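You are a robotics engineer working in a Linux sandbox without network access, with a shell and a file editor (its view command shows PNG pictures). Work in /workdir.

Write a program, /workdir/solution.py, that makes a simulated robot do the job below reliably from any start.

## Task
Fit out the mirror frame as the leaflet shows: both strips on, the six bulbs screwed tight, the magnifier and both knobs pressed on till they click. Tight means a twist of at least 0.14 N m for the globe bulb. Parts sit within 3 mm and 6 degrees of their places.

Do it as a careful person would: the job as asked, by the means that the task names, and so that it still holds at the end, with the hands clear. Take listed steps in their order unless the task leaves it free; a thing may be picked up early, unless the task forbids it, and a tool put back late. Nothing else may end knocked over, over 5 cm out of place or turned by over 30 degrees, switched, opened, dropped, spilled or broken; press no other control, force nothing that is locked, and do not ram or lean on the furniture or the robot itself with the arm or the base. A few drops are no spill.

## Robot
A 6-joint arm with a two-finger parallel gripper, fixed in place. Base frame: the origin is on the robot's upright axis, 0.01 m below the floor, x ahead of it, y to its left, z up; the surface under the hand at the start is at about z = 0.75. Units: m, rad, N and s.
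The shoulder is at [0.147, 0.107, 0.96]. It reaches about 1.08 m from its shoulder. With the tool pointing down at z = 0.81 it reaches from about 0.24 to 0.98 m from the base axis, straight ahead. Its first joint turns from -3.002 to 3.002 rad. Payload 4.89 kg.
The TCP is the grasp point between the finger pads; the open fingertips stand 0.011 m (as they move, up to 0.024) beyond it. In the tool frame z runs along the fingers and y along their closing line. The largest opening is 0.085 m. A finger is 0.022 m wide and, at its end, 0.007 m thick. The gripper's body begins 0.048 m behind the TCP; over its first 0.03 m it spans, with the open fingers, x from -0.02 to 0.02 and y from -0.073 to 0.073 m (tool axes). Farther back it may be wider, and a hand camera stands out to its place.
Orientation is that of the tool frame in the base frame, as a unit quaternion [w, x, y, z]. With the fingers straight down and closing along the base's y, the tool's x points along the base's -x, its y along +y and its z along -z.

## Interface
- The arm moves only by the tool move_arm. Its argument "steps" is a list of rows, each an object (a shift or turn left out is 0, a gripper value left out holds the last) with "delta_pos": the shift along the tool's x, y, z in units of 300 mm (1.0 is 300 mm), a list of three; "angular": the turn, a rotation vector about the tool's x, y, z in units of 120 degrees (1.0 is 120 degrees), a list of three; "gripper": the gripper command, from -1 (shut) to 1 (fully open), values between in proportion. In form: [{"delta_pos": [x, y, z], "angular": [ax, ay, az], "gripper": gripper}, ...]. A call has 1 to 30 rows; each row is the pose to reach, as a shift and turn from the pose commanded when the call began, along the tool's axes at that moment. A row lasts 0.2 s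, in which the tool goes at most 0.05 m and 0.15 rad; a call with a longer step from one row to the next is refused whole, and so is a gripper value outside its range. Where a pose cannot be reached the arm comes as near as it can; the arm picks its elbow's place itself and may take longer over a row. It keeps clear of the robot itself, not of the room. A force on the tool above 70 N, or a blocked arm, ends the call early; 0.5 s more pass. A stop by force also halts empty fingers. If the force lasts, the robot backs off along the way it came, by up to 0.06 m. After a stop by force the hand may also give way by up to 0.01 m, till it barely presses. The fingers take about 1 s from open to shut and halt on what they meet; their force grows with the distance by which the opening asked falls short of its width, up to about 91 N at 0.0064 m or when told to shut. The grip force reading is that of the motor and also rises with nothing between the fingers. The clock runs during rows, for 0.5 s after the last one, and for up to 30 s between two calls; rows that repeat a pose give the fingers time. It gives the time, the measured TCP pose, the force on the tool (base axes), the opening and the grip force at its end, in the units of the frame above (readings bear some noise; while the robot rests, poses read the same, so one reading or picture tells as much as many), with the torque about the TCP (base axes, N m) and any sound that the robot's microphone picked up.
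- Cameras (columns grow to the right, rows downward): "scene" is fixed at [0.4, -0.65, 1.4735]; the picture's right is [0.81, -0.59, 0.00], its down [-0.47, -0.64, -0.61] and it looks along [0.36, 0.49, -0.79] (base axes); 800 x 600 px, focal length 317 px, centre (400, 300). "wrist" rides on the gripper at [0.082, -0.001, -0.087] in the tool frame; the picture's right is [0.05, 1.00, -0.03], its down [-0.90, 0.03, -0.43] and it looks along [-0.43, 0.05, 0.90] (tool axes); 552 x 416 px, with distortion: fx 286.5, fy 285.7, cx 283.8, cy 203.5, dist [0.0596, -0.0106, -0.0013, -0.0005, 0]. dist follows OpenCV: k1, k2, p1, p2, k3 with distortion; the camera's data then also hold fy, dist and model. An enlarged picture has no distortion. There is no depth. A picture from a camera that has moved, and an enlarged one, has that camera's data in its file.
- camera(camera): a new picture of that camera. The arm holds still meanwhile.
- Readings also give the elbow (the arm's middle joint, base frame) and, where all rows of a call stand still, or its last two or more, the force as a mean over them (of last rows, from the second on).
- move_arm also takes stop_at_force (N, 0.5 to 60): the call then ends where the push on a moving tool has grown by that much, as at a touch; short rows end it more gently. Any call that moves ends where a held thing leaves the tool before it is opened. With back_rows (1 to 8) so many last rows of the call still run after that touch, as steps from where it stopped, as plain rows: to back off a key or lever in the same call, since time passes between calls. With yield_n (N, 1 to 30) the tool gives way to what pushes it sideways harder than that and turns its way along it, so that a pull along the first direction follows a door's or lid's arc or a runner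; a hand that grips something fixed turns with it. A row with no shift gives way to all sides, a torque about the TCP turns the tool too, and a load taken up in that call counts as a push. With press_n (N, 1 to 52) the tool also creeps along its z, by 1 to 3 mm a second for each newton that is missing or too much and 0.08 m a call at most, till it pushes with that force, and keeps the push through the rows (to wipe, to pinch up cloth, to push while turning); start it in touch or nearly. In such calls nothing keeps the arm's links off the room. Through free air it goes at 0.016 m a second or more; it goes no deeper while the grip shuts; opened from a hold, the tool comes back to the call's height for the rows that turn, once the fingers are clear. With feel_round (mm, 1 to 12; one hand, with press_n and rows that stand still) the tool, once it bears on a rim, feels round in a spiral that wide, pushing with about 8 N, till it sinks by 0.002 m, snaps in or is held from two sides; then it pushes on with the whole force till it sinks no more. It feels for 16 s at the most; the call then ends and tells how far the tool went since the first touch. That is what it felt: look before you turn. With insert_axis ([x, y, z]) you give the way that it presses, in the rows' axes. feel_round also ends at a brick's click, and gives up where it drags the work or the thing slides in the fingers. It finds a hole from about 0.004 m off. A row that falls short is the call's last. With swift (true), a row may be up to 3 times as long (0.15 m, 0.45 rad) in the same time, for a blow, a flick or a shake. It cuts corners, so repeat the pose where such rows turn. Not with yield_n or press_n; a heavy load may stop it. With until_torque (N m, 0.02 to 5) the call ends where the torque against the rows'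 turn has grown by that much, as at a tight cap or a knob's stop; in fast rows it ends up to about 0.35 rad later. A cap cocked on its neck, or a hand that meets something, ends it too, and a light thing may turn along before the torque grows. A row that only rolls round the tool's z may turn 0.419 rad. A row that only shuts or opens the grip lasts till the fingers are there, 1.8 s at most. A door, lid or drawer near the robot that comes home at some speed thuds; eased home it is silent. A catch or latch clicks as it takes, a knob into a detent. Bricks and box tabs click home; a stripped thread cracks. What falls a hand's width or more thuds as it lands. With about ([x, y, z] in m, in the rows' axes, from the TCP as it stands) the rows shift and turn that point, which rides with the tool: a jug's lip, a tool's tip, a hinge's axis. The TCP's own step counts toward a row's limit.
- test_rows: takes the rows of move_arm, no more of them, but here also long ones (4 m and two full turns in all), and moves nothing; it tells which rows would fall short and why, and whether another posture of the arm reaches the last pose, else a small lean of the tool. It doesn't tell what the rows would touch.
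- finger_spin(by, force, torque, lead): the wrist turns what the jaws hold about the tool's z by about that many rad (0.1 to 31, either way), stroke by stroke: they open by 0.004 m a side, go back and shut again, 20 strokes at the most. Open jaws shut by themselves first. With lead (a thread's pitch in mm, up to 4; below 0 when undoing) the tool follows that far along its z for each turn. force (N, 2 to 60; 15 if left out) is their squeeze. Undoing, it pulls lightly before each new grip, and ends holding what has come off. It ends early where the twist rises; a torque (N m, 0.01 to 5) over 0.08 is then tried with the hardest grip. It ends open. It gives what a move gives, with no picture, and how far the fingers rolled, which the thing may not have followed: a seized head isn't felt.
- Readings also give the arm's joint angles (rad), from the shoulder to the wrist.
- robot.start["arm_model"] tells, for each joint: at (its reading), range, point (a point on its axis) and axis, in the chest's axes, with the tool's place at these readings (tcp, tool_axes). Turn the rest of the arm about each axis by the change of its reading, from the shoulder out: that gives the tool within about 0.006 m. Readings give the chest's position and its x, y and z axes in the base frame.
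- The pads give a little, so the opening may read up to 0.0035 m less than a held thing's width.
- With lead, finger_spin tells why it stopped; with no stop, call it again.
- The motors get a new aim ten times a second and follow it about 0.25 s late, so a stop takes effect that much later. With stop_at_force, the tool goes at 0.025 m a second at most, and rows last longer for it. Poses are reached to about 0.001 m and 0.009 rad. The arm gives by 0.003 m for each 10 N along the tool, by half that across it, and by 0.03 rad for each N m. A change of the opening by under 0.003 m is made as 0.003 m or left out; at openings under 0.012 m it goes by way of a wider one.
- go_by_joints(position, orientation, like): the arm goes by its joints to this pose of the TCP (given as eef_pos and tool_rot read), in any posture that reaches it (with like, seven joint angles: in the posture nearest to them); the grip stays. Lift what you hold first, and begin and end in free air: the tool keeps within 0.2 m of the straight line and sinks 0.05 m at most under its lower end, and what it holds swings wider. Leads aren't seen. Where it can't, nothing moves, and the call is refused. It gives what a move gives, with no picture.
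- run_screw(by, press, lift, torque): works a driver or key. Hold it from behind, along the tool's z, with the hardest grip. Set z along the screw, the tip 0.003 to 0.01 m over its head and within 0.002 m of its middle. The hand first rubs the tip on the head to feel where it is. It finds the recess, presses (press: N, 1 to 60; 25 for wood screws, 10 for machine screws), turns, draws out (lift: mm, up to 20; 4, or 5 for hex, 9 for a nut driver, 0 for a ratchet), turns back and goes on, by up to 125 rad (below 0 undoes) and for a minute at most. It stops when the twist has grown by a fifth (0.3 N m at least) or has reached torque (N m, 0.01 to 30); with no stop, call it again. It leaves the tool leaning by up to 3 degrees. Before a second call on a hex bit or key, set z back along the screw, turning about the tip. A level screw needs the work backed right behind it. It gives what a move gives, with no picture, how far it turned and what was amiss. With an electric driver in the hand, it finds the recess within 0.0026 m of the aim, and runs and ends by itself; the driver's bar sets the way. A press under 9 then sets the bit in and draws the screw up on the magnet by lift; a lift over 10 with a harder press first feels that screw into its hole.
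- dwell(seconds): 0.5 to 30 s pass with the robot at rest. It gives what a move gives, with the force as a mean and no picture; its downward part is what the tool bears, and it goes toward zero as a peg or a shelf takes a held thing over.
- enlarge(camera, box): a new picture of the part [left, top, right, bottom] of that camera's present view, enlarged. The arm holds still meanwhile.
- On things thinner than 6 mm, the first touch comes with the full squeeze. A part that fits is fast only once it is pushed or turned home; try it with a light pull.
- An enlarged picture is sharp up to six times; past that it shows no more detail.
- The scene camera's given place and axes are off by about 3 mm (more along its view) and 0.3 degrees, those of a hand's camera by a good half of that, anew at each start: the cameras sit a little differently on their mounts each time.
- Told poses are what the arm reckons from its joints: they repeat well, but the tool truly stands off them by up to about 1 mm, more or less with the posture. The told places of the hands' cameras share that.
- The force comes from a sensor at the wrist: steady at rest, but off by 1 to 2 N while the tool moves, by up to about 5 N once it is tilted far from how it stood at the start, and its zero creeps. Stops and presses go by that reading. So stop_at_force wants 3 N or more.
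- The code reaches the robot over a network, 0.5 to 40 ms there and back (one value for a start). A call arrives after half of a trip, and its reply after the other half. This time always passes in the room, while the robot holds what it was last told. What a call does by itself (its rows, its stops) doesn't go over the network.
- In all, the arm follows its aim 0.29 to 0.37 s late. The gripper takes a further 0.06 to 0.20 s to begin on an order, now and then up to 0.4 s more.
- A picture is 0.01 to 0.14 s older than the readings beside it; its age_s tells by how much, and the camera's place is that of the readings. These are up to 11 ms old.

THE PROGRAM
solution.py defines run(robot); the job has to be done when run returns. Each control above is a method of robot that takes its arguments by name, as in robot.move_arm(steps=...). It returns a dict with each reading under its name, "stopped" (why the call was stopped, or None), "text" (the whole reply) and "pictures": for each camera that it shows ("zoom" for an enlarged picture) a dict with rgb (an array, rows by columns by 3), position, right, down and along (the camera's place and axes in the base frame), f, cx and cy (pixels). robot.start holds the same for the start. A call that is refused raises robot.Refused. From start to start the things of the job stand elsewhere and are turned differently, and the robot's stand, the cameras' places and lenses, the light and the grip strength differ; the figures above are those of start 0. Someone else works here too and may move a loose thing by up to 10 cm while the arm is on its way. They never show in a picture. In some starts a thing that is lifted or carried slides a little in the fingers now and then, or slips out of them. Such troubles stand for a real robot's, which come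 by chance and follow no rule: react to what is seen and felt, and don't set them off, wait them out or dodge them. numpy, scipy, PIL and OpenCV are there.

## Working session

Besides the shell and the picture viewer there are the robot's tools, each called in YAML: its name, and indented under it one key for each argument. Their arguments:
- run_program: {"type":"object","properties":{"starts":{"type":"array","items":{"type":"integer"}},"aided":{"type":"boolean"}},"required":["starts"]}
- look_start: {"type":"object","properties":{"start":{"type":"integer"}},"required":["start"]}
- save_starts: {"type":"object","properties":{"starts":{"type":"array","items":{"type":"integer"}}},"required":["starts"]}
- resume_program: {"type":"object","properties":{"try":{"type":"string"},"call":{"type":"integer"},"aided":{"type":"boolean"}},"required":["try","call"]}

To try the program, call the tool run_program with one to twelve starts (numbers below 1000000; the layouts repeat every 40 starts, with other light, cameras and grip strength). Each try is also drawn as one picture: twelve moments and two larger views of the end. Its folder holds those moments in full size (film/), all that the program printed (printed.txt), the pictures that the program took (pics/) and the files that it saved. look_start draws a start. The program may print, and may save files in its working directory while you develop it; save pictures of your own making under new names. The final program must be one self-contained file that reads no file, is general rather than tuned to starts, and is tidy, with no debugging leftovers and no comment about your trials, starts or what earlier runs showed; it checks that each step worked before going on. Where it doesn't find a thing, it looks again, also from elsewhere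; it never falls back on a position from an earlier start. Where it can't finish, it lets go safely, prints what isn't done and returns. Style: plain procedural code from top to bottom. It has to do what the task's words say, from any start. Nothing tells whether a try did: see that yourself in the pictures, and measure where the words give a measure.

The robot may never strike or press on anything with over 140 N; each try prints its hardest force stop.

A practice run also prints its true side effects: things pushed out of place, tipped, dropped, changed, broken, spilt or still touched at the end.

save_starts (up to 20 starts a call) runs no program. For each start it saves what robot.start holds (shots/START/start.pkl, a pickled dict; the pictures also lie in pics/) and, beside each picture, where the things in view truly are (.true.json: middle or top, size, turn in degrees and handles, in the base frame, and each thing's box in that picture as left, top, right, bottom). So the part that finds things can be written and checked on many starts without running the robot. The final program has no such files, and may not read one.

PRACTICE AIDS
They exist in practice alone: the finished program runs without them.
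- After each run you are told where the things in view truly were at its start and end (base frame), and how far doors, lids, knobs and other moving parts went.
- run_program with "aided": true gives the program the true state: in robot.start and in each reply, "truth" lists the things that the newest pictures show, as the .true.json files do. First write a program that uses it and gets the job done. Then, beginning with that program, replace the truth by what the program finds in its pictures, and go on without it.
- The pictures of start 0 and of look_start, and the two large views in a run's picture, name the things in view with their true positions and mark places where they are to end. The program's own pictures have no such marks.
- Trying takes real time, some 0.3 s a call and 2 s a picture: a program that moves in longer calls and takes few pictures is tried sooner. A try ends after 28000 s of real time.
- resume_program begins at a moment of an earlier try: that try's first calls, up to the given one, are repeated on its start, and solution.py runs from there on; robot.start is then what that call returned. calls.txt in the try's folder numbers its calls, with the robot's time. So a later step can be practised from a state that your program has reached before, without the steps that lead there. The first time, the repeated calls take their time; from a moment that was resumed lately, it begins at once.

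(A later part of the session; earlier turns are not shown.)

```bash
cd /workdir && cat src/a_shapes.py src/b_vision.py
```

```text
"""Fit out the mirror frame in the leaflet's order: strips, magnifier, knobs, bulbs.

Every thing is a dict with its kind, its place c, its axes R (z is up once it is fitted) and
its scale s. Things are found by matching their edges in several pictures of the hand camera.
Lengths are in metres, and the sizes of the kit are given for a scale of 1.
"""
import itertools

import cv2
import numpy as np
from scipy.spatial.transform import Rotation

UP = np.array([0.0, 0.0, 1.0])
DOWN = np.diag([-1.0, 1.0, -1.0])  # the tool's axes with the fingers straight down

# The frame's origin is the middle of its top face; so are those of a strip and of a board's plate.
FRAME_THICKNESS = 0.025
SOCKETS = np.array([[x, y, 0.0106] for x in (-0.12, 0.12) for y in (-0.078, 0.0, 0.078)])
PINS = np.array([[-0.06, -0.088, 0.012], [0.06, -0.088, 0.012]])
RECESS = np.array([0.0, -0.088, -0.0014])
STRIP_HOLES = np.array([[x, 0.0, 0.0] for x in (-0.078, 0.0, 0.078)])
BOARD_HOLES = np.array([[0.072, y, 0.019] for y in (-0.08, 0.0, 0.08)])
LEAFLET_SLOPE = 1.133  # its origin is the middle of its foot
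# A bulb's origin is the middle of its globe; knobs and the magnifier have theirs at half height.
GLOBE = 0.0225
BULB_LENGTH = 0.0525  # from the middle of the globe to the tip of the cap
HALF_HEIGHT = 0.0085
WIDTH = {"strip": 0.042, "magnifier": 0.052, "knob": 0.026, "bulb": 2 * GLOBE}
COUNT = {"strip": 2, "magnifier": 1, "knob": 2, "bulb": 6, "board": 2}

# Rims of the round parts: radius, height, and the (outward, upward) normals of the two faces.
RIMS = {
    "knob": [(0.0115, 0.0085, (0, 1), (0.7, 0.7)), (0.013, 0.007, (0.7, 0.7), (1, 0)),
             (0.013, -0.0085, (1, 0), (0, -1)), (0.0032, -0.0075, (0, -1), (0, -1))],
    "magnifier": [(0.023, 0.0085, (0, 1), (0, 1)), (0.026, 0.0077, (0.7, 0.7), (1, 0)),
                  (0.026, -0.0077, (1, 0), (0, -1))],
    "bulb": [(0.0102, -0.036, (0.94, -0.35), (0, -1))],
}
# Points of their smooth flanks: radius, height, and the outward and upward parts of the normal.
FLANKS = {
    "knob": [(0.013, z, 1, 0) for z in (-0.005, 0.0, 0.004)],
    "magnifier": [(0.026, z, 1, 0) for z in (-0.004, 0.004)],
    "bulb": [(0.0102 + 0.372 * h, h - 0.036, 0.937, -0.349) for h in np.linspace(0.001, 0.021, 7)]
    + [(0.0068, z, 1, 0) for z in (-0.040, -0.043, -0.046)],
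}
# The ring by which each kind is first noticed: radius, blur, heights over the table, how many to try.
RINGS = {"strip": (0.0126, 0.001, np.arange(0.008, 0.052, 0.004), 16),
         "magnifier": (0.0255, 0.0018, np.arange(0.014, 0.056, 0.004), 12),
         "knob": (0.0128, 0.0018, np.arange(0.010, 0.056, 0.004), 30),
         "bulb": (0.0235, 0.002, np.arange(0.020, 0.092, 0.006), 21),
         "board": (0.0073, 0.001, np.array([0.025]), 16)}
# Pale and yellow, as weights of a picture's brightness, warmth and redness.
HUES = {"bulb": (0.0, -1.0, 0.0), "magnifier": (0.0, -1.0, 0.0), "knob": (0.0, 1.0, -1.5)}


class Trouble(Exception):
    """A step did not work."""


# ---------------------------------------------------------------- geometry

def unit(v):
    return v / (np.linalg.norm(v, axis=-1, keepdims=True) + 1e-12)


def turn(vector):
    return Rotation.from_rotvec(vector).as_matrix()


def turn_z(angle):
    return turn(np.multiply.outer(angle, UP))


def turn_of(matrix):
    return Rotation.from_matrix(matrix).as_rotvec()


def tilt_of(thing):
    return np.arccos(np.clip(thing["R"][2, 2], -1, 1))


def distance(a, b):
    return np.linalg.norm(np.subtract(a, b), axis=-1)


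def spot(thing, point):
    """A point of a thing in the base frame."""
    return thing["c"] + thing["s"] * np.asarray(point) @ thing["R"].T


def relative(base, thing):
    """A thing with its pose in the axes of another."""
    return dict(thing, c=(thing["c"] - base["c"]) @ base["R"], R=base["R"].T @ thing["R"])


def carried(base, thing):
    """A thing whose pose is given in the axes of another, back in the base frame."""
    return dict(thing, c=base["c"] + base["R"] @ thing["c"], R=base["R"] @ thing["R"])


def circle_edge(centre, radius, count=16):
    """Rows of a point, its tangent and the side from which it is seen."""
    angle = (np.arange(count) + 0.5) * 2 * np.pi / count
    out = np.stack([np.cos(angle), np.sin(angle), 0 * angle], 1)
    return np.hstack([centre + radius * out, np.cross(UP, out), 0 * out + UP])


def polygon_edge(corners, counts, far_side_only=False):
    """The same for a polygon that runs anticlockwise."""
    rows = []
    for a, b, count in zip(np.array(corners), np.roll(corners, -1, 0), itertools.cycle(counts)):
        points = a + np.outer((np.arange(count) + 0.5) / count, b - a)
        tangent = 0 * points + unit(b - a)
        rows.append(np.hstack([points, tangent, np.cross(UP, tangent) if far_side_only else 0 * points + UP]))
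    return np.vstack(rows)


def rectangle(x0, x1, y0, y1, z):
    return [[x0, y0, z], [x1, y0, z], [x1, y1, z], [x0, y1, z]]


FLAT_EDGES = {
    "frame": np.vstack([circle_edge(c, 0.0071) for c in SOCKETS]
                       + [circle_edge(RECESS, 0.0264, 32),
                          polygon_edge(rectangle(-0.0898, 0.0898, -0.0518, 0.1147, 0.0008), [20]),
                          polygon_edge(rectangle(-0.15, 0.15, -0.125, 0.125, 0.0), [20], True)]),
    "strip": np.vstack([circle_edge(c, 0.0126) for c in STRIP_HOLES]
                       + [polygon_edge(rectangle(-0.112, 0.112, -0.021, 0.021, 0.0), [18, 5])]),
    "board": np.vstack([circle_edge(c, 0.0073, 10) for c in BOARD_HOLES]
                       + [polygon_edge(rectangle(0.055, 0.089, -0.12, 0.12, 0.019), [3, 14]),
                          polygon_edge(rectangle(-0.105, 0.105, -0.13, 0.13, 0.0), [12])]),
    "leaflet": polygon_edge(rectangle(-0.21, 0.21, 0.0, 0.29, 0.0), [16, 14]),
}


def behind_ball(points, eye, height, radius):
    """Which points a ball on the z axis hides from the eye."""
    offset = points - height * UP
    along = (offset * unit(points - eye)).sum(-1)
    return (along > 0.002) & ((offset ** 2).sum(-1) - along ** 2 < radius ** 2)


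def globe_outline(eye):
    ray, ratio = unit(eye), GLOBE / np.linalg.norm(eye, axis=-1, keepdims=True)
    across = unit(np.cross(ray, [0.6, 0.0, -0.8]))
    angle = np.arange(32)[:, None] * np.pi / 16
    radial = np.cos(angle) * across + np.sin(angle) * np.cross(ray, across)
    points = GLOBE * (ratio * ray + np.sqrt(1 - ratio ** 2) * radial)
    return points, np.cross(ray, radial), points[..., 2] > -0.011


def outline(kind, eye):
    """Edge points, tangents and visibility in a thing's own axes, for each place of the eye."""
    eye = eye[:, None]
    if kind == "globe":
        return globe_outline(eye)
    if kind in FLAT_EDGES:
        points, tangents, side = np.split(FLAT_EDGES[kind][None], 3, axis=2)
        return points, tangents, ((eye - points) * side).sum(-1) > 0
    pieces = [globe_outline(eye)] if kind == "bulb" else []
    for radius, height, *normals in RIMS[kind]:
        points, tangents, _ = np.split(circle_edge(height * UP, radius, 12 if kind == "bulb" else 20), 3, axis=1)
        faces = [out * np.cross(tangents, UP) + up * UP for out, up in normals]
        seen = np.maximum(*[((eye - points) * face).sum(-1) for face in faces]) > 0
        pieces.append((points + 0 * eye, tangents + 0 * eye, seen))
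    radius, height, out, up = np.array(FLANKS[kind]).T[..., None]
    level = eye * [1, 1, 0]
    cosine = (radius - up * (eye[..., 2:] - height) / out) / (np.linalg.norm(level, axis=-1, keepdims=True) + 1e-9)
    for sign in (-1, 1):
        radial = unit(cosine * level + sign * np.sqrt(np.maximum(1 - cosine ** 2, 0)) * np.cross(UP, level))
        pieces.append((radius * radial + height * UP, out * UP - up * radial, (abs(cosine) < 0.8)[..., 0]))
    points, tangents, seen = (np.concatenate(piece, axis=1) for piece in zip(*pieces))
    if kind == "bulb":
        seen &= ~behind_ball(points, eye, 0.0, GLOBE) & ~behind_ball(points, eye, -0.026, 0.0125)
    return points, tangents, seen


# ---------------------------------------------------------------- pictures

def tones(rgb):
    """Brightness, warmth (red over blue) and redness (red over green), all as logarithms."""
    log = np.log(cv2.GaussianBlur(rgb.astype(np.float32), (0, 0), 0.8) + 12)
    colour = np.dstack([2 * (log[..., 0] - log[..., 2]), 3 * (log[..., 0] - log[..., 1])])
    return np.dstack([log.mean(2), cv2.GaussianBlur(colour, (0, 0), 0.9)])


def edge_field(image):
    """Cosine and sine of twice the direction across each edge, fading where there is no edge."""
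    dx, dy = (cv2.Sobel(image, cv2.CV_32F, *order, scale=1 / 8) for order in ((1, 0), (0, 1)))
    strength = (dx * dx + dy * dy).sum(2) + 0.035 ** 2
    return np.dstack([(dx * dx - dy * dy).sum(2) / strength, 2 * (dx * dy).sum(2) / strength])


def make_view(picture, span):
    """Prepare an undistorted picture of things about span away."""
    view = {"image": tones(picture["rgb"]), "eye": np.array(picture["position"], float), "f": picture["f"],
            "axes": np.array([picture["right"], picture["down"], picture["along"]], float).T,
            "centre": np.array([picture["cx"], picture["cy"]]) - 0.5, "pixel": span / picture["f"]}
    view["clear"] = np.pad(np.ones(np.subtract(view["image"].shape[:2], 6), np.float32), 3)
    view["shrink"] = min(1.0, view["pixel"] / 0.0008)
    small = cv2.resize(view["image"], None, fx=view["shrink"], fy=view["shrink"], interpolation=cv2.INTER_AREA)
    view["small"], view["usual"] = small, np.median(small[::4, ::4], axis=(0, 1))
    view["edges"] = cv2.GaussianBlur(edge_field(small), (0, 0), 1.0)
    return view


def project(view, points):
    """Pixels and depths of points of the base frame."""
    q = (points - view["eye"]) @ view["axes"]
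    depth = np.maximum(q[..., 2:], 1e-3)
    return view["f"] * q[..., :2] / depth + view["centre"], depth[..., 0]


def sample(view, layer, pixels):
    """Values of one of a view's layers at a list or grid of pixels."""
    if layer in ("small", "edges"):
        pixels = (pixels + 0.5) * view["shrink"] - 0.5
    grid = np.clip(pixels, -9, 9999).reshape(-1, pixels.shape[-2], 2).astype(np.float32)
    border = cv2.BORDER_CONSTANT if layer == "clear" else cv2.BORDER_REPLICATE
    values = cv2.remap(view[layer], grid, None, cv2.INTER_LINEAR, borderMode=border)
    return values.reshape(pixels.shape[:-1] + view[layer].shape[2:])


def hide(view, points):
    """Leave the part of a view that a convex body covers out of all matching."""
    pixels = np.clip(project(view, points)[0], -20000, 20000).astype(np.int32)
    cv2.fillConvexPoly(view["clear"], cv2.convexHull(pixels), 0.0)


def views_of(views, point, radius=0.03, most=6):
    """The views that show the surroundings of a point best, one for each place of the camera."""
    around = point + radius * np.array([[0, 0, 0], [1, 0, 0], [-1, 0, 0], [0, 1, 0], [0, -1, 0]])
    worth = [sample(v, "clear", project(v, around)[0]).mean() ** 3 * v["f"] / distance(v["eye"], point) ** 3
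             for v in views]
    chosen = []
    for i in np.argsort(worth)[::-1]:
        if worth[i] > 0.05 * max(worth) and all(distance(views[i]["eye"], v["eye"]) > 0.01 for v in chosen):
            chosen.append(views[i])
    return chosen[:most]


def level_grid(centre, half, height, step):
    """A grid of points on a level plane; rows go along y and columns along x."""
    x, y = (np.arange(c - h, c + h, step) for c, h in zip(centre, half))
    return np.dstack([*np.meshgrid(x, y), np.full((len(y), len(x)), height)])


# ---------------------------------------------------------------- matching edges

def match(kind, places, axes, scales, views):
    """How well the edges of each of many poses agree with the views, from 0 to 1."""
    scales = np.broadcast_to(scales, len(places))[:, None]
    total, count = np.zeros(len(places)), np.full(len(places), 20.0)
    for view in views:
        points, tangents, seen = outline(kind, np.einsum("kji,kj->ki", axes, view["eye"] - places) / scales)
        to_camera = axes.transpose(0, 2, 1) @ view["axes"]
        q = scales[..., None] * (points @ to_camera) + ((places - view["eye"]) @ view["axes"])[:, None]
        t = tangents @ to_camera
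        pixels = view["f"] * q[..., :2] / np.maximum(q[..., 2:], 1e-3) + view["centre"]
        dx, dy = (t[..., i] * q[..., 2] - q[..., i] * t[..., 2] for i in (0, 1))
        field, weight = sample(view, "edges", pixels), sample(view, "clear", pixels) * seen
        agree = (field[..., 0] * (dy * dy - dx * dx) - 2 * field[..., 1] * dx * dy) / (dx * dx + dy * dy + 1e-12)
        total += (agree * weight).sum(1)
        count += weight.sum(1)
    return total / count


def best_pose(kind, places, axes, scale, views, shift, swing):
    """Take the best of many poses and improve them by ever smaller random steps."""
    random = np.random.default_rng(0)
    scores = match(kind, places, axes, scale, views)
    for size in (1.0, 0.7, 0.45, 0.25):
        best = np.argsort(-scores)[np.arange(160) % int(16 * size)]
        step = size * random.normal(size=(2, len(best), 3)) * (np.arange(len(best)) >= 4)[:, None]
        places, axes = places[best] + step[0] * shift, turn(step[1] * swing) @ axes[best]
        scores = match(kind, places, axes, scale, views)
    best = scores.argmax()
    return {"kind": kind, "c": places[best], "R": axes[best], "s": scale, "score": scores[best]}


def edges_of(thing, view):
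    """A thing's edge points, tangents and visibility in the base frame."""
    eye = (view["eye"] - thing["c"]) @ thing["R"] / thing["s"]
    points, tangents, seen = outline(thing["kind"], eye[None])
    return spot(thing, points[0]), tangents[0] @ thing["R"].T, seen[0]


def nearest_edges(view, points, tangents, seen, reach):
    """For each edge point: the picture's edge near it, the normal, a weight, and a pixel's size."""
    pixels, depth = project(view, points)
    normals = unit(project(view, points + 1e-4 * tangents)[0] - pixels)[:, ::-1] * [1, -1]
    size = depth / view["f"]
    seen = seen & (sample(view, "clear", pixels) > 0.99)
    reach = np.clip(reach / size, 1.5, 50)[:, None]
    most = int(reach[seen].max(initial=1)) + 3
    steps = np.arange(-most, most + 1)
    profile = sample(view, "image", pixels[:, None] + steps[:, None] * normals[:, None])
    slope, steps = np.linalg.norm(profile[:, 2:] - profile[:, :-2], axis=2), steps[2:-2]
    before, here, after = slope[:, :-2], slope[:, 1:-1], slope[:, 2:]
    peak = (here >= before) & (here > after) & (abs(steps) <= reach + 0.5)
    pick = np.arange(len(points)), (peak * here / (here + 0.15) * np.exp(-0.7 * (steps / reach) ** 2)).argmax(1)
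    before, here, after, peak = before[pick], here[pick], after[pick], peak[pick]
    offset = steps[pick[1]] + peak * 0.5 * (before - after) / np.minimum(before - 2 * here + after, -1e-6)
    weight = seen * peak * here ** 2 / (here ** 2 + 0.06 ** 2)
    return pixels + offset[:, None] * normals, normals * size[:, None], weight, size, seen


def fit(model, slack, views, reaches):
    """Adjust the numbers of model(numbers, view), from zero on, till its edges lie on the views'.

    Gives the numbers and the share of the edge points that the views bear out.
    """
    slack = np.asarray(slack, float)
    numbers, share = np.zeros(len(slack)), 0.0
    for reach in reaches if views else ():
        found = [nearest_edges(view, *model(numbers, view), reach) for view in views]
        targets, normals, weight, size, seen = (np.concatenate(column) for column in zip(*found))
        trials = numbers + np.vstack([0 * numbers, 1e-6 * np.eye(len(slack))])
        pixels = np.array([np.concatenate([project(v, model(x, v)[0])[0] for v in views]) for x in trials])
        misses = ((pixels - targets) * normals).sum(2)
        miss, slopes = misses[0], (misses[1:] - misses[0]).T / 1e-6
        noise, step = np.hypot(0.0002, 0.5 * size), 0 * numbers
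        for _ in range(6):
            trust = weight / (2 * noise * (1 + ((miss + slopes @ step) / np.maximum(noise, reach / 3)) ** 2)) ** 2
            step = -np.linalg.solve(slopes.T @ (slopes * trust[:, None]) + np.diag(slack ** -2),
                                    slopes.T @ (trust * miss) + numbers / slack ** 2)
        numbers = numbers + step
        share = (weight * np.exp(-0.5 * ((miss + slopes @ step) / (2 * noise)) ** 2)).sum() / (seen.sum() + 5)
    return numbers, share


def shifted(thing, numbers):
    return dict(thing, c=thing["c"] + numbers[:3], R=turn(numbers[3:6]) @ thing["R"])


def refine(thing, views, slack=(0.005, 0.005, 0.005, 0.2, 0.2, 0.2), reaches=(0.002, 0.0012, 0.0007, 0.0007)):
    """A thing with its pose fitted to the views."""
    numbers, share = fit(lambda x, view: edges_of(shifted(thing, x), view), slack, views, reaches)
    return dict(shifted(thing, numbers), share=share)


# ---------------------------------------------------------------- finding things

def ring_seeds(views, centre, half, heights, radius, spread, most, hue=(0, 0, 0)):
    """Points at which several views agree on a ring of about that radius, with more of a hue inside."""
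    step, reach = 0.00125, int((radius + 3 * spread) / 0.00125) + 1
    grid = level_grid(centre, half, np.mean(heights), step)
    x, y = np.meshgrid(*[np.arange(-reach, reach + 1) * step] * 2)
    ring = np.exp(-0.5 * ((np.hypot(x, y) - radius) / spread) ** 2)
    kernels = [(ring / ring.sum() * wave(2 * np.arctan2(y, x))).astype(np.float32) for wave in (np.cos, np.sin)]
    inside = np.hypot(x, y) < radius
    disc = (inside / inside.sum() - ~inside / (~inside).sum()).astype(np.float32)
    votes = np.zeros((len(heights),) + grid.shape[:2] + (2,), np.float32)
    for view in views:
        pixels = project(view, grid)[0]
        weight = sample(view, "clear", pixels) * unit(view["eye"] - grid)[..., 2].astype(np.float32) ** 6
        from_above = sample(view, "small", pixels)
        field = edge_field(from_above)
        vote = sum(cv2.filter2D(field[..., i], -1, kernels[i]) for i in (0, 1))
        vote += 0.5 * np.tanh(3 * cv2.filter2D(from_above @ np.float32(hue), -1, disc))
        layers, foot = np.dstack([vote * weight, weight]), (view["eye"] - grid[0, 0])[:2] / step
        for total, height in zip(votes, heights):
            k = (view["eye"][2] - height) / (view["eye"][2] - grid[0, 0, 2])
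            total += cv2.warpAffine(layers, np.column_stack([k * np.eye(2), (1 - k) * foot]), grid.shape[1::-1])
    votes = votes[..., 0] / (votes[..., 1] + 0.5)
    best, level, seeds = votes.max(0), votes.argmax(0), []
    for _ in range(most):
        row, column = np.unravel_index(best.argmax(), best.shape)
        seeds.append([*grid[row, column, :2], heights[level[row, column]]])
        cv2.circle(best, (int(column), int(row)), int(radius / step), -1.0, -1)
    return np.array(seeds)


def find_frame(views, centre, half):
    """The frame, from pairs of rings that could be two of its sockets."""
    seeds = ring_seeds(views, centre, half, np.arange(0.745, 0.82, 0.004), 0.0071, 0.001, 24)
    poses = []
    for (a, b), (m, n) in itertools.product(itertools.combinations(seeds, 2), itertools.permutations(SOCKETS, 2)):
        scale = distance(a, b) / distance(m, n)
        if 0.88 < scale < 1.12 and distance(m, n) > 0.1 and abs(a[2] - b[2]) < 0.009:
            axes = turn_z(np.arctan2(*(b - a)[1::-1]) - np.arctan2(*(n - m)[1::-1]))
            poses.append(((a + b - scale * axes @ (m + n)) / 2, axes, scale))
    if not poses:
        return None
    place, axes, scale = poses[match("frame", *map(np.array, zip(*poses)), views).argmax()]
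    frame = {"kind": "frame", "c": place, "R": axes, "s": scale}
    numbers, share = fit(lambda x, view: edges_of(dict(shifted(frame, x), s=scale + x[6]), view),
                         [0.01, 0.01, 0.01, 1e-5, 1e-5, 0.05, 0.03], views, (0.004, 0.003, 0.002, 0.002))
    return dict(shifted(frame, numbers), s=scale + numbers[6], share=share) if share > 0.6 else None


def find_leaflet(views, world):
    """The leaflet, which stands behind the frame: first the line of its foot, then its place along that."""
    behind, yaw = (grid.ravel() for grid in np.meshgrid(np.arange(0.1, 0.4, 0.002), np.arange(-0.6, 0.6, 0.015)))
    middle = np.append(world["frame"]["c"][:2], world["table"])
    views = views_of(views, middle + [0.28, 0.0, 0.12], 0.12)
    places, axes = middle + np.outer(behind, [1, 0, 0]), turn_z(yaw - np.pi / 2) @ turn([LEAFLET_SLOPE, 0, 0])
    best = np.repeat(np.argsort(-match("leaflet", places, axes, 1.0, views))[:40], 200)
    places = places[best] + axes[best, :, 0] * np.tile(np.linspace(-0.25, 0.25, 200), 40)[:, None]
    return best_pose("leaflet", places, axes[best], 1.0, views, [0.002, 0.002, 0.0], [0.0, 0.0, 0.01])


def stands_in_hole(globe, world):
    """Whether a globe is where only that of a standing bulb can be."""
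    frame = world["frame"]
    local = (globe - frame["c"]) @ frame["R"] / frame["s"]
    if abs(local[0]) < 0.16 and abs(local[1]) < 0.135:
        return local[2] > 0.041
    return local[2] + FRAME_THICKNESS > 0.054


def rough_poses(kind, seed, world, views):
    """For each way in which a thing of that kind may lie, the best pose that shows a ring at the seed."""
    random, scale, shift = np.random.default_rng(0), world["frame"]["s"], [0.0015, 0.0015, 0.003]
    if kind in ("strip", "board"):
        axes = turn_z(np.arange(0, np.pi if kind == "strip" else 2 * np.pi, 0.03))
        places = np.vstack([seed - scale * axes @ hole for hole in (STRIP_HOLES if kind == "strip" else BOARD_HOLES)])
        steps = (shift, [0.08, 0.08, 0.015]) if kind == "strip" else ([0.001, 0.001, 0.0], [0.0, 0.0, 0.01])
        return [best_pose(kind, places, np.vstack([axes] * 3), scale, views, *steps)]
    places = seed + random.normal(size=(540, 3)) * [0.002, 0.002, 0.005] * (1.5 if kind == "bulb" else 1.0)
    headings = turn_z(np.arange(540) * 2 * np.pi / 540)
    if kind == "bulb":
        globe = best_pose("globe", places, turn_z(np.zeros(540)), scale, views, [0.001, 0.001, 0.002], 0.0)
        if stands_in_hole(globe["c"], world):
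            return [dict(globe, kind=kind)]
        places, ways = 0 * places + globe["c"], [np.linspace(0.96, 2.08, 9)]
    else:
        ways = [[0, 0, 0.2, 0.2, 0.45, 0.7]] + ([[1.57], [3.14, 2.94, 2.74]] if kind == "knob" else [])
    found = [best_pose(kind, places, headings @ turn(np.outer(np.resize(tilts, 540), [1, 0, 0])), scale, views, shift, 0.15)
             for tilts in ways]
    return found + [dict(thing, R=thing["R"] @ DOWN) for thing in found if kind == "knob"]


def thing_at(kind, seed, world, views):
    """The best pose for a thing of that kind at a seed."""
    found = []
    for thing in rough_poses(kind, seed, world, views):
        slack = [0.003, 0.003, 0.001, 1e-5, 1e-5, 0.03] if kind == "board" else [0.005] * 3 + [0.2] * 3
        if kind == "bulb" and tilt_of(thing) < 0.01:
            slack = [0.005] * 6
        found.append(refine(thing, views, slack) if thing["score"] > 0.2 else dict(thing, share=0.0))
    return max(found, key=lambda thing: thing["share"])


def tint_of(thing, views):
    """How much more of its kind's hue a thing has than the views have on the whole."""
    inner = thing["c"] + 0.28 * WIDTH[thing["kind"]] * circle_edge(0, 1.0, 12)[:, :3]
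    tints = [np.median(sample(v, "small", project(v, inner)[0]), axis=0) - v["usual"] for v in views]
    return np.percentile(np.dot(tints, HUES[thing["kind"]]), 60)


def merit_of(thing, views):
    """Above zero where the views bear a thing out."""
    kind = thing["kind"]
    thing["tint"] = tint_of(thing, views) if kind in HUES else 0.0
    bonus = {"knob": 0.4, "bulb": 0.1}.get(kind, 0.0) * np.clip(thing["tint"], -0.5, 0.6)
    return thing["share"] + bonus - {"strip": 0.55, "board": 0.35, "magnifier": 0.45, "knob": 0.58, "bulb": 0.52}[kind]


def candidates(kind, world, views, centre, half, known):
    """Fitted poses of one kind in a region: at its rings, and at the things known there."""
    scale, (radius, spread, heights, most) = world["frame"]["s"], RINGS[kind]
    seeds = list(ring_seeds(views, centre, half, world["table"] + scale * heights, scale * radius, spread,
                            most if max(half) > 0.3 else most // 3, HUES.get(kind, (0, 0, 0))))
    if kind == "board":
        seeds += [np.append(t["c"][:2], seeds[0][2]) for t in things_of(world, "bulb") if tilt_of(t) < 0.3]
    found = []
    for seed in seeds + [thing["c"] for thing in known if thing["kind"] == kind]:
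        near = views_of(views, seed, 0.08 if kind in FLAT_EDGES else 0.03)
        if len(near) > 1:
            thing = thing_at(kind, seed, world, near)
            found.append(dict(thing, merit=merit_of(thing, near)))
    return found


def things_of(world, kind):
    return [thing for thing in world["things"] if thing["kind"] == kind]


def forget(world, thing):
    world["things"] = [other for other in world["things"] if other is not thing]


def overlap(thing, other):
    if thing["kind"] == other["kind"]:
        return gap([other], thing["c"]) < 0.006
    return thing["kind"] in RIMS and other["kind"] in RIMS and distance(thing["c"], other["c"]) < 0.022


def find_things(world, kinds, views, centre, half):
    """Find the loose things of those kinds in a region afresh, as many as the kit has."""
    known, found = [], []
    for thing in world["things"]:
        near = views_of(views, thing["c"])
        if thing["kind"] in kinds and "fitted" not in thing and len(near) > 1 and all(abs(thing["c"] - centre)[:2] < half):
            forget(world, thing)
            known.append(thing)
            if thing["kind"] in FLAT_EDGES:
                thing = refine(thing, near)
                found.append(dict(thing, merit=merit_of(thing, near)))
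    for kind in kinds:
        if len(things_of(world, kind)) < COUNT[kind]:
            found += candidates(kind, world, views, centre, half, known)
    for thing in sorted(found, key=lambda thing: -thing["merit"]):
        if thing["merit"] > 0 and len(things_of(world, thing["kind"])) < COUNT[thing["kind"]]:
            if not any(overlap(thing, other) for other in world["things"]):
                world["things"].append(thing)
```

```bash
cd /workdir && cat src/c_arm.py src/d_room.py src/e_look.py
```

```text
# ---------------------------------------------------------------- the arm

SHOULDER = np.array([0.06, 0.0, 0.96])  # on the axis of the first joint
FOLDED = 0.23  # with the end of the forearm nearer than this, the arm may meet itself
OPEN = 0.085
TURN_UNIT = np.radians(120)


def fingertip(width):
    """How far the fingertips stand beyond the TCP at an opening."""
    return 0.011 + 0.057 * (np.sqrt(1 - (width / 0.114 - 0.103) ** 2) - 0.767)


def wrist_for(places, alongs):
    """For tool places and z axes: the wrist's middle, the normal of the arm's plane, the way to the forearm."""
    wrist = places - 0.242 * alongs
    x, y = (wrist - SHOULDER)[..., 0], (wrist - SHOULDER)[..., 1]
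    heading = np.arctan2(y, x) - np.arcsin(0.134 / np.maximum(np.hypot(x, y), 0.14))
    side = np.stack([-np.sin(heading), np.cos(heading), 0 * heading], -1)
    return wrist, side, unit(np.cross(side, alongs))


def roll_for(places, axes):
    """The angle of the last joint."""
    back = wrist_for(places, axes[..., 2])[2]
    return np.arctan2(-(back * axes[..., 1]).sum(-1), (back * axes[..., 0]).sum(-1))


def axes_for(places, alongs, rolls):
    """The tool's axes at given angles of the last joint."""
    back = wrist_for(places, alongs)[2]
    return np.stack([back, np.cross(alongs, back), alongs], -1) @ turn_z(rolls)


def stretch(places, alongs):
    """How far out the end of the forearm is, how far it could be at that height, and the way outward."""
    wrist, side, back = wrist_for(places, alongs)
    joint = wrist + 0.1 * back - SHOULDER
    most = np.sqrt(np.maximum(0.812 ** 2 - joint[..., 2] ** 2, 0.1))
    return (joint * np.cross(side, UP)).sum(-1), most, unit((wrist - SHOULDER) * [1, 1, 0])


def within_reach(places, alongs, least=FOLDED):
    """The nearest places at the same heights at which the arm is neither stretched nor folded up."""
    for _ in range(3):
        out, most, outward = stretch(places, alongs)
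        places = places + (np.clip(out, least, most) - out)[..., None] * outward
    return places


def path(*poses):
    """Places and axes, a row apart, through the poses; the last joint never passes its stop."""
    places, axes = map(np.array, zip(*poses))
    least = min(FOLDED, stretch(places, axes[..., 2])[0].min() - 0.002)
    corners = np.column_stack([places, axes[..., 2], roll_for(places, axes)])
    fine = np.vstack([np.linspace(a, b, 400) for a, b in zip(corners, corners[1:])])
    places = within_reach(fine[:, :3], unit(fine[:, 3:6]), least)
    axes = axes_for(places, unit(fine[:, 3:6]), fine[:, 6])
    turns = np.linalg.norm(turn_of(axes[1:] @ axes[:-1].transpose(0, 2, 1)), axis=1)
    rows = np.cumsum(np.maximum(distance(places[1:], places[:-1]) / 0.04, turns / 0.12) + 1e-9)
    picks = np.searchsorted(rows, np.linspace(0, rows[-1], int(rows[-1]) + 2)[1:]) + 1
    return places[picks], axes[picks]


def read(hand, reply):
    """Take over the readings of a reply; gives why the call was stopped, if it was."""
    w, x, y, z = reply["tool_rot"]
    hand.update(c=np.array(reply["eef_pos"], float), R=Rotation.from_quat([x, y, z, w]).as_matrix(),
                width=reply["gripper_width"], roll=reply["joint angles"][-1], twist=reply["ft_torque"][2])
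    hand["heard"] += str(reply.get("heard") or "")
    return reply.get("stopped")


def send(hand, places, axes, **options):
    """One call of move_arm through poses of the base frame."""
    rows = [{"delta_pos": ((place - hand["c"]) @ hand["R"] / 0.3).tolist(),
             "angular": (turn_of(hand["R"].T @ pose) / TURN_UNIT).tolist()} for place, pose in zip(places, axes)]
    return read(hand, hand["robot"].move_arm(steps=rows, **options))


def follow(hand, places, axes):
    """Go along a path, in calls that turn by less than half a turn, and come to rest at its end."""
    rows = np.minimum(np.arange(len(places) + 2), len(places) - 1)
    for call in np.array_split(rows, len(rows) // 20 + 1):
        stopped = send(hand, places[call], axes[call])
        if stopped:
            raise Trouble(f"the arm was stopped: {stopped}")


def move(hand, place, axes, within=0.003):
    """Go straight to a pose and make up for what the arm falls short by."""
    for _ in range(3):
        places, poses = path((hand["c"], hand["R"]), (place, axes))
        if distance(hand["c"], places[-1]) < within and np.linalg.norm(turn_of(hand["R"].T @ poses[-1])) < 12 * within:
            return
        follow(hand, places, poses)
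    if distance(hand["c"], places[-1]) > 0.004 or np.linalg.norm(turn_of(hand["R"].T @ poses[-1])) > 0.04:
        raise Trouble("the arm did not reach its pose")


def touch(hand, place, force, step):
    """Go straight to a place in short steps, but only till the tool meets something."""
    while True:
        count = int(distance(hand["c"], place) / step) + 1
        places = np.linspace(hand["c"], place, count + 1)[1:31]
        if send(hand, places, [hand["R"]] * len(places), stop_at_force=force) or count <= 30:
            return


def grip(hand, width):
    read(hand, hand["robot"].move_arm(steps=[{"gripper": float(np.clip(2 * width / OPEN - 1, -1, 1))}]))


def roll(hand, angle, **options):
    """Roll the tool about its z."""
    angles = np.linspace(0, angle, int(abs(angle) / 0.4) + 2)[1:]
    return read(hand, hand["robot"].move_arm(steps=[{"angular": [0.0, 0.0, float(a / TURN_UNIT)]} for a in angles], **options))


# ---------------------------------------------------------------- keeping clear

# Things as obstacles are columns: the middle of the top, two half sizes, level and all-round rounding.
COLUMNS = {
    "frame": [(0, 0, 0, 0.15, 0.125, 0, 0)] + [(x, y, 0.012, 0, 0, 0.012, 0) for x, y, _ in SOCKETS]
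    + [(*pin, 0, 0, 0.003, 0) for pin in PINS],
    "board": [(0, 0, 0, 0.105, 0.13, 0, 0), (0.072, 0, 0.019, 0.017, 0.12, 0, 0)],
    "leaflet": [(0, 0.145, 0, 0.21, 0.145, 0, 0.004)],
    "strip": [(0, 0, 0, 0.112, 0.021, 0, 0)],
    "magnifier": [(0, 0, HALF_HEIGHT, 0, 0, 0.026, 0)],
    "knob": [(0, 0, 0.005, 0, 0, 0.007, 0.007)],
    "bulb": [(0, 0, 0, 0, 0, 0, GLOBE), (0, 0, -0.025, 0, 0, 0, 0.014), (0, 0, -0.045, 0, 0, 0, 0.008)],
}
# Things in the hand are balls: the middle and the radius.
BALLS = {
    "strip": [(x, y, -0.005, 0.005) for x in np.linspace(-0.107, 0.107, 13) for y in (-0.016, 0.016)],
    "magnifier": [(*point[:3], 0.008) for point in circle_edge(0, 0.018, 8)],
    "knob": [(*point[:3], 0.008) for point in circle_edge(0, 0.005, 4)],
    "bulb": [(0, 0, 0, GLOBE), (0, 0, -0.025, 0.013), (0, 0, -0.045, 0.0068)],
}
CLUTTER_HEIGHT = 0.19
MAP_HALF, MAP_STEP = (0.6, 0.9), 0.005
NO_WAY = 1000.0  # the cost of a pose that cannot be taken


def gap(things, points):
    """The distance of each point from the nearest of the things."""
    least = np.full(points.shape[:-1], np.inf)
    for thing in things:
        axes = thing["R"] if thing["kind"] in FLAT_EDGES or tilt_of(thing) < 0.5 else np.eye(3)
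        for *top, half_x, half_y, level, around in COLUMNS[thing["kind"]]:
            x, y, z = np.moveaxis((points - spot(thing, top)) @ axes / thing["s"], -1, 0)
            out = np.hypot(np.maximum(abs(x) - half_x, 0), np.maximum(abs(y) - half_y, 0)) - level
            least = np.minimum(least, thing["s"] * (np.hypot(np.maximum(out, 0), np.maximum(z, 0)) - around))
    return least


def clutter_gap(world, points):
    """The distance of each point from whatever else stands on the table."""
    corner, spaces = world["clutter"]
    cells = np.clip((points[..., :2] - corner) / MAP_STEP + 0.5, 0, np.array(spaces.shape[::-1]) - 1).astype(int)
    return np.hypot(spaces[cells[..., 1], cells[..., 0]], np.maximum(points[..., 2] - world["table"] - CLUTTER_HEIGHT, 0))


def map_clutter(world, views):
    grid = level_grid(world["frame"]["c"], MAP_HALF, world["table"], MAP_STEP)
    free = gap([world["frame"]] + world["things"], grid) < 0.1
    free |= grid[..., 0] < world["frame"]["c"][0] - 0.2
    world["clutter"] = grid[0, 0, :2], MAP_STEP * cv2.distanceTransform(free.astype(np.uint8), cv2.DIST_L2, 5)


def balls_of(thing):
    balls = np.array(BALLS[thing["kind"]])
    return np.column_stack([spot(thing, balls[:, :3]), thing["s"] * balls[:, 3]])


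def hand_balls(*widths):
    """Balls, in the tool's axes, that outline the hand and its camera with the fingers at those openings."""
    balls = [(0, 0, z, 0.04) for z in (-0.11, -0.145, -0.18)]
    balls += [(-0.036, 0, -0.1, 0.024), (0.05, 0, -0.11, 0.02), (0.083, 0, -0.098, 0.026)]
    for side in (-1, 1):
        balls += [(0, side * 0.016, -0.075, 0.03), (0, side * 0.05, -0.07, 0.023)]
        for width in widths:
            finger = [(x, out, back, 0.001) for x in (-0.01, 0, 0.01) for out, back in
                      ((0.001, 0.001), (0.0065, 0.001), (0.0135, 0.006), (0.0135, 0.017), (0.0135, 0.028))]
            balls += [(x, side * (width / 2 + out), fingertip(width) - back, radius)
                      for x, out, back, radius in finger + [(0, 0.02, 0.05, 0.014)]]
    return np.array(balls)


def crowding(world, places, axes, balls, room=0.005):
    """A cost for each pose of the tool that grows as the hand or the wrist comes near anything."""
    wrist, side, back = wrist_for(places, axes[..., 2])
    joints = np.stack([wrist] + [wrist + 0.1 * back - across * side for across in (0.0, 0.07, 0.14)], 1)
    points = np.concatenate([places[:, None] + balls[:, :3] @ axes.transpose(0, 2, 1), joints], 1)
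    radii = np.append(balls[:, 3], [0.062] * 4)
    known = np.minimum(gap([world["frame"]] + world["things"], points), points[..., 2] - world["table"])
    near, unsure = (np.clip(1 - (space - radii) / (room + 0.4 * radii), 0, 2) for space in (known, clutter_gap(world, points)))
    return (near ** 3 + unsure ** 3) @ np.where(radii > 0.01, 4.0, 1.0) + NO_WAY * (near > 1).any(1)


def strain(places, axes):
    """A cost for each pose of the tool that grows with its lean and toward the arm's limits."""
    alongs, rolls = axes[..., 2], abs(roll_for(places, axes))
    out, most, _ = stretch(places, alongs)
    sideways = abs((wrist_for(places, alongs)[1] * alongs).sum(-1))
    lean = np.arccos(np.clip(-alongs[:, 2], -1, 1))
    limits = np.array([(FOLDED - out) / 0.085, (out - most + 0.03) / 0.027, (sideways - 0.65) / 0.2,
                       (rolls - 2.6) / 0.35, (lean - 0.8) / 0.4]).clip(0)
    return 2 * lean ** 2 + 4 * (limits ** 2).sum(0) + NO_WAY * (limits > 1).any(0)


def travel(hand, world, place, axes):
    """Go up, across and down to a pose, no higher than it takes to stay clear."""
    balls = np.vstack([hand_balls(hand["width"])] + ([balls_of(hand["held"])] if hand["held"] else []))
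    ways = [path((hand["c"], hand["R"]), (np.append(hand["c"][:2], height), hand["R"]),
                 (np.append(place[:2], height), axes), (place, axes))
            for height in max(hand["c"][2], place[2]) + np.arange(0, 0.28, 0.03)]
    costs = [crowding(world, *way, balls, 0.025).sum() + 0.3 * level for level, way in enumerate(ways)]
    follow(hand, *ways[np.argmin(costs)])
    move(hand, place, axes)


# ---------------------------------------------------------------- looking

SIGHT = unit(np.array([-0.17, 0.0, 1.0]))  # the middle of what the fingers leave free, in the tool's axes
TILES = [(0, 0, 1, 1), (0, 0, 0.53, 0.53), (0.47, 0, 1, 0.53), (0.24, 0.25, 0.76, 0.77)]
# Places of the TCP, from the middle of a survey, and the tool's forward lean at each.
FRAME_SURVEY = [(-0.1, 0.14, 0), (-0.1, -0.14, 0), (0.08, -0.14, 0), (0.08, 0.14, 0)]
LEFT_SURVEY = [(-0.02, 0.1, 0.7), (-0.03, 0.17, 0), (0.07, 0.33, 0), (-0.03, 0.5, 0), (-0.19, 0.45, 0), (-0.19, 0.2, 0)]
KIT_SURVEY = LEFT_SURVEY + [(x, -y, lean) for x, y, lean in LEFT_SURVEY[::-1]]
# For each view of a point: the tool's lean forward and to the left, the last joint's angle, the distance.
CLOSE_VIEWS = [(0.15, 0.38, 0.0, 0.33), (0.15, -0.38, 0.0, 0.33), (-0.3, 0.0, 0.0, 0.33)]
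CALIBRATION_VIEWS = [(0.0, 0.0, -2.5, 0.33), (0.0, -0.45, -1.5, 0.3), (0.0, 0.0, -1.5, 0.2), (0.5, 0.0, 0.0, 0.3),
                     (0.0, 0.0, 0.0, 0.2), (0.0, 0.45, 1.5, 0.3), (0.0, 0.0, 1.5, 0.2), (0.0, 0.0, 2.5, 0.25)]


def make_hand(robot):
    hand = {"robot": robot, "s": 1.0, "held": None, "heard": "", "camera error": np.zeros(6)}
    read(hand, robot.start)
    picture = robot.start["pictures"]["wrist"]
    hand["camera"] = dict(view_in(hand, make_view(picture, 0.3)), size=np.array(picture["rgb"].shape[1::-1]))
    return hand


def view_in(base, view):
    """A view with its place and axes in those of a thing or of the hand."""
    return dict(view, eye=(view["eye"] - base["c"]) @ base["R"], axes=base["R"].T @ view["axes"])


def photograph(hand, box, span):
    """A view of a part of the hand camera's picture, given in shares of its size, less the fingers."""
    box = np.round(np.multiply(box, np.tile(hand["camera"]["size"], 2))).astype(int).tolist()
    view = make_view(hand["robot"].enlarge(camera="wrist", box=box)["pictures"]["zoom"], span)
    shift, swing = hand["camera error"].reshape(2, 3)
    view.update(eye=view["eye"] + view["axes"] @ shift, axes=view["axes"] @ turn(swing))
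    half, tip = hand["width"] / 2, fingertip(hand["width"])
    finger = [(-0.0005, -0.0015), (0.01, -0.0015), (0.017, 0.003), (0.036, 0.045), (0.036, 0.08), (-0.0005, 0.08)]
    for side in (-1, 1):
        hide(view, spot(hand, [(x, side * (half + out), tip - back) for out, back in finger for x in (-0.0125, 0.0125)]))
    return view


def close_up(hand, point, radius):
    """A view of a point's surroundings from where the hand is."""
    camera = hand["camera"]
    pixel, depth = project(camera, (point - hand["c"]) @ hand["R"])
    half = np.clip(radius * camera["f"] / depth / camera["size"][1], 1 / 12, 1 / 2)
    middle = np.clip(pixel / camera["size"], half, 1 - half)
    return photograph(hand, [*(middle - half), *(middle + half)], depth)


def views_around(hand, world, point, radius, stances, swing=0.0):
    """Close-ups of a point from several sides, turned round it by swing."""
    views, heading = [], np.arctan2(point[1], point[0]) + swing
    for forward, left, angle, span in stances:
        along = turn_z(heading) @ unit(np.array([forward, left, -1.0]))
        axes = axes_for(within_reach(point - 0.25 * along, along), along, angle)
        places = point - axes @ hand["camera"]["eye"] - np.outer(np.arange(span, 0.6, 0.03), axes @ SIGHT)
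        places = within_reach(places, along)
        costs = crowding(world, places, np.array([axes] * len(places)), hand_balls(hand["width"]), 0.025)
        travel(hand, world, places[np.argmin(costs + 0.1 * np.arange(len(places)))], axes)
        views.append(close_up(hand, point, radius))
    return views


def survey(hand, middle, stations):
    """Wide views from high above a middle, well over everything on the table."""
    views = []
    move(hand, np.append(hand["c"][:2], middle[2] + 0.34), hand["R"])
    for x, y, lean in stations:
        axes = turn([0, -lean, 0]) @ DOWN
        move(hand, within_reach(middle + [x, y, 0.34], axes[:, 2]), axes)
        views += [photograph(hand, tile, 0.45) for tile in (TILES[:1] if lean else TILES)]
    return views


def seek_frame(hand, middle):
    """The frame and the views of it; looks farther round each time that it isn't seen."""
    views = []
    for x, y in [(0, 0), (0.1, 0.05), (-0.05, -0.25), (-0.05, 0.25)]:
        views += survey(hand, middle + [x, y, 0], FRAME_SURVEY)
        frame = find_frame(views, middle + [x, y, 0], (0.33, 0.36))
        if frame:
            return frame, views
    raise Trouble("the mirror frame was not found")


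def calibrate(hand, world, views):
    """Fit the frame's pose and size together with the error in the hand camera's told place and axes."""
    frame = world["frame"]

    def model(numbers, view):
        points, tangents, seen = edges_of(dict(shifted(frame, numbers), s=frame["s"] + numbers[6]), view)
        in_camera = ((points - view["eye"]) @ view["axes"] - numbers[7:10]) @ turn(numbers[10:])
        return view["eye"] + in_camera @ view["axes"].T, tangents, seen

    views = views + views_around(hand, world, frame["c"], 0.17, CALIBRATION_VIEWS)
    slack = [0.01, 0.01, 0.01, 1e-5, 1e-5, 0.05, 0.03] + [0.002, 0.002, 0.004] + [0.003] * 3
    numbers, share = fit(model, slack, views, (0.006, 0.005, 0.004, 0.003, 0.002, 0.002, 0.001, 0.001))
    if share < 0.5:
        raise Trouble("the hand camera could not be checked against the frame")
    hand["camera error"] += numbers[7:]
    world["frame"] = frame = dict(shifted(frame, numbers), s=frame["s"] + numbers[6])
    world["table"] = frame["c"][2] - FRAME_THICKNESS * frame["s"]


def refit_frame(hand, world, views, slack, reaches):
    """The frame, fitted to those of its edges that nothing covers."""
    frame, open_views = world["frame"], []
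    solid = [thing for thing in world["things"] if thing["kind"] in WIDTH]
    for view in views:
        if hand["held"]:
            balls = balls_of(carried(hand, hand["held"]))
            hide(view, np.vstack([ball[:3] + (ball[3] + 0.005) * circle_edge(0, 1.0)[:, :3] @ view["axes"].T for ball in balls]))
        points = edges_of(frame, view)[0]
        rays = points + np.arange(0.002, 0.1, 0.005)[:, None, None] * unit(view["eye"] - points)
        open_views.append(dict(view, uncovered=gap(solid, rays).min(0) > 0.0005))

    def model(numbers, view):
        points, tangents, seen = edges_of(shifted(frame, numbers), view)
        return points, tangents, seen & view["uncovered"]

    numbers, share = fit(model, slack, open_views, reaches)
    return dict(shifted(frame, numbers), share=share)


def shift_frame(world, frame):
    """Note a new pose of the frame; what is fitted to it goes along."""
    for thing in world["things"]:
        if "fitted" in thing:
            thing.update(carried(frame, relative(world["frame"], thing)))
    world["frame"] = frame


def inspect(hand, world, point, radius):
    """Look at a region from three sides and bring all that is known of it up to date."""
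    grip(hand, OPEN)
    views = views_around(hand, world, point, radius + 0.02, CLOSE_VIEWS, 1.1 * world["setbacks"])
    if gap([world["frame"]], point - UP) < 0.001:
        frame = refit_frame(hand, world, views, [0.003, 0.003, 0.0003, 1e-5, 1e-5, 0.02], (0.004, 0.003, 0.002, 0.001, 0.001))
        if frame["share"] < 0.4:
            frame = seek_frame(hand, frame["c"])[0]
            shift_frame(world, dict(world["frame"], c=np.append(frame["c"][:2], world["frame"]["c"][2]), R=frame["R"]))
            raise Trouble("the frame was not where it had been")
        shift_frame(world, frame)
    find_things(world, WIDTH, views, point, (radius, radius))


def take_stock(hand, world):
    """Survey the table for the parts, the boards, the leaflet and the clutter."""
    grip(hand, OPEN)
    middle = world["frame"]["c"]
    views = survey(hand, middle + turn_z(2.0 * world["setbacks"]) @ [0.0, 0.04, 0.0] * bool(world["setbacks"]), KIT_SURVEY)
    for kinds in (WIDTH, ["board"]):
        find_things(world, kinds, views, middle - [0.03, 0, 0], (0.34, 0.62))
    if not things_of(world, "leaflet"):
        world["things"].append(find_leaflet(views, world))
    map_clutter(world, views)
```

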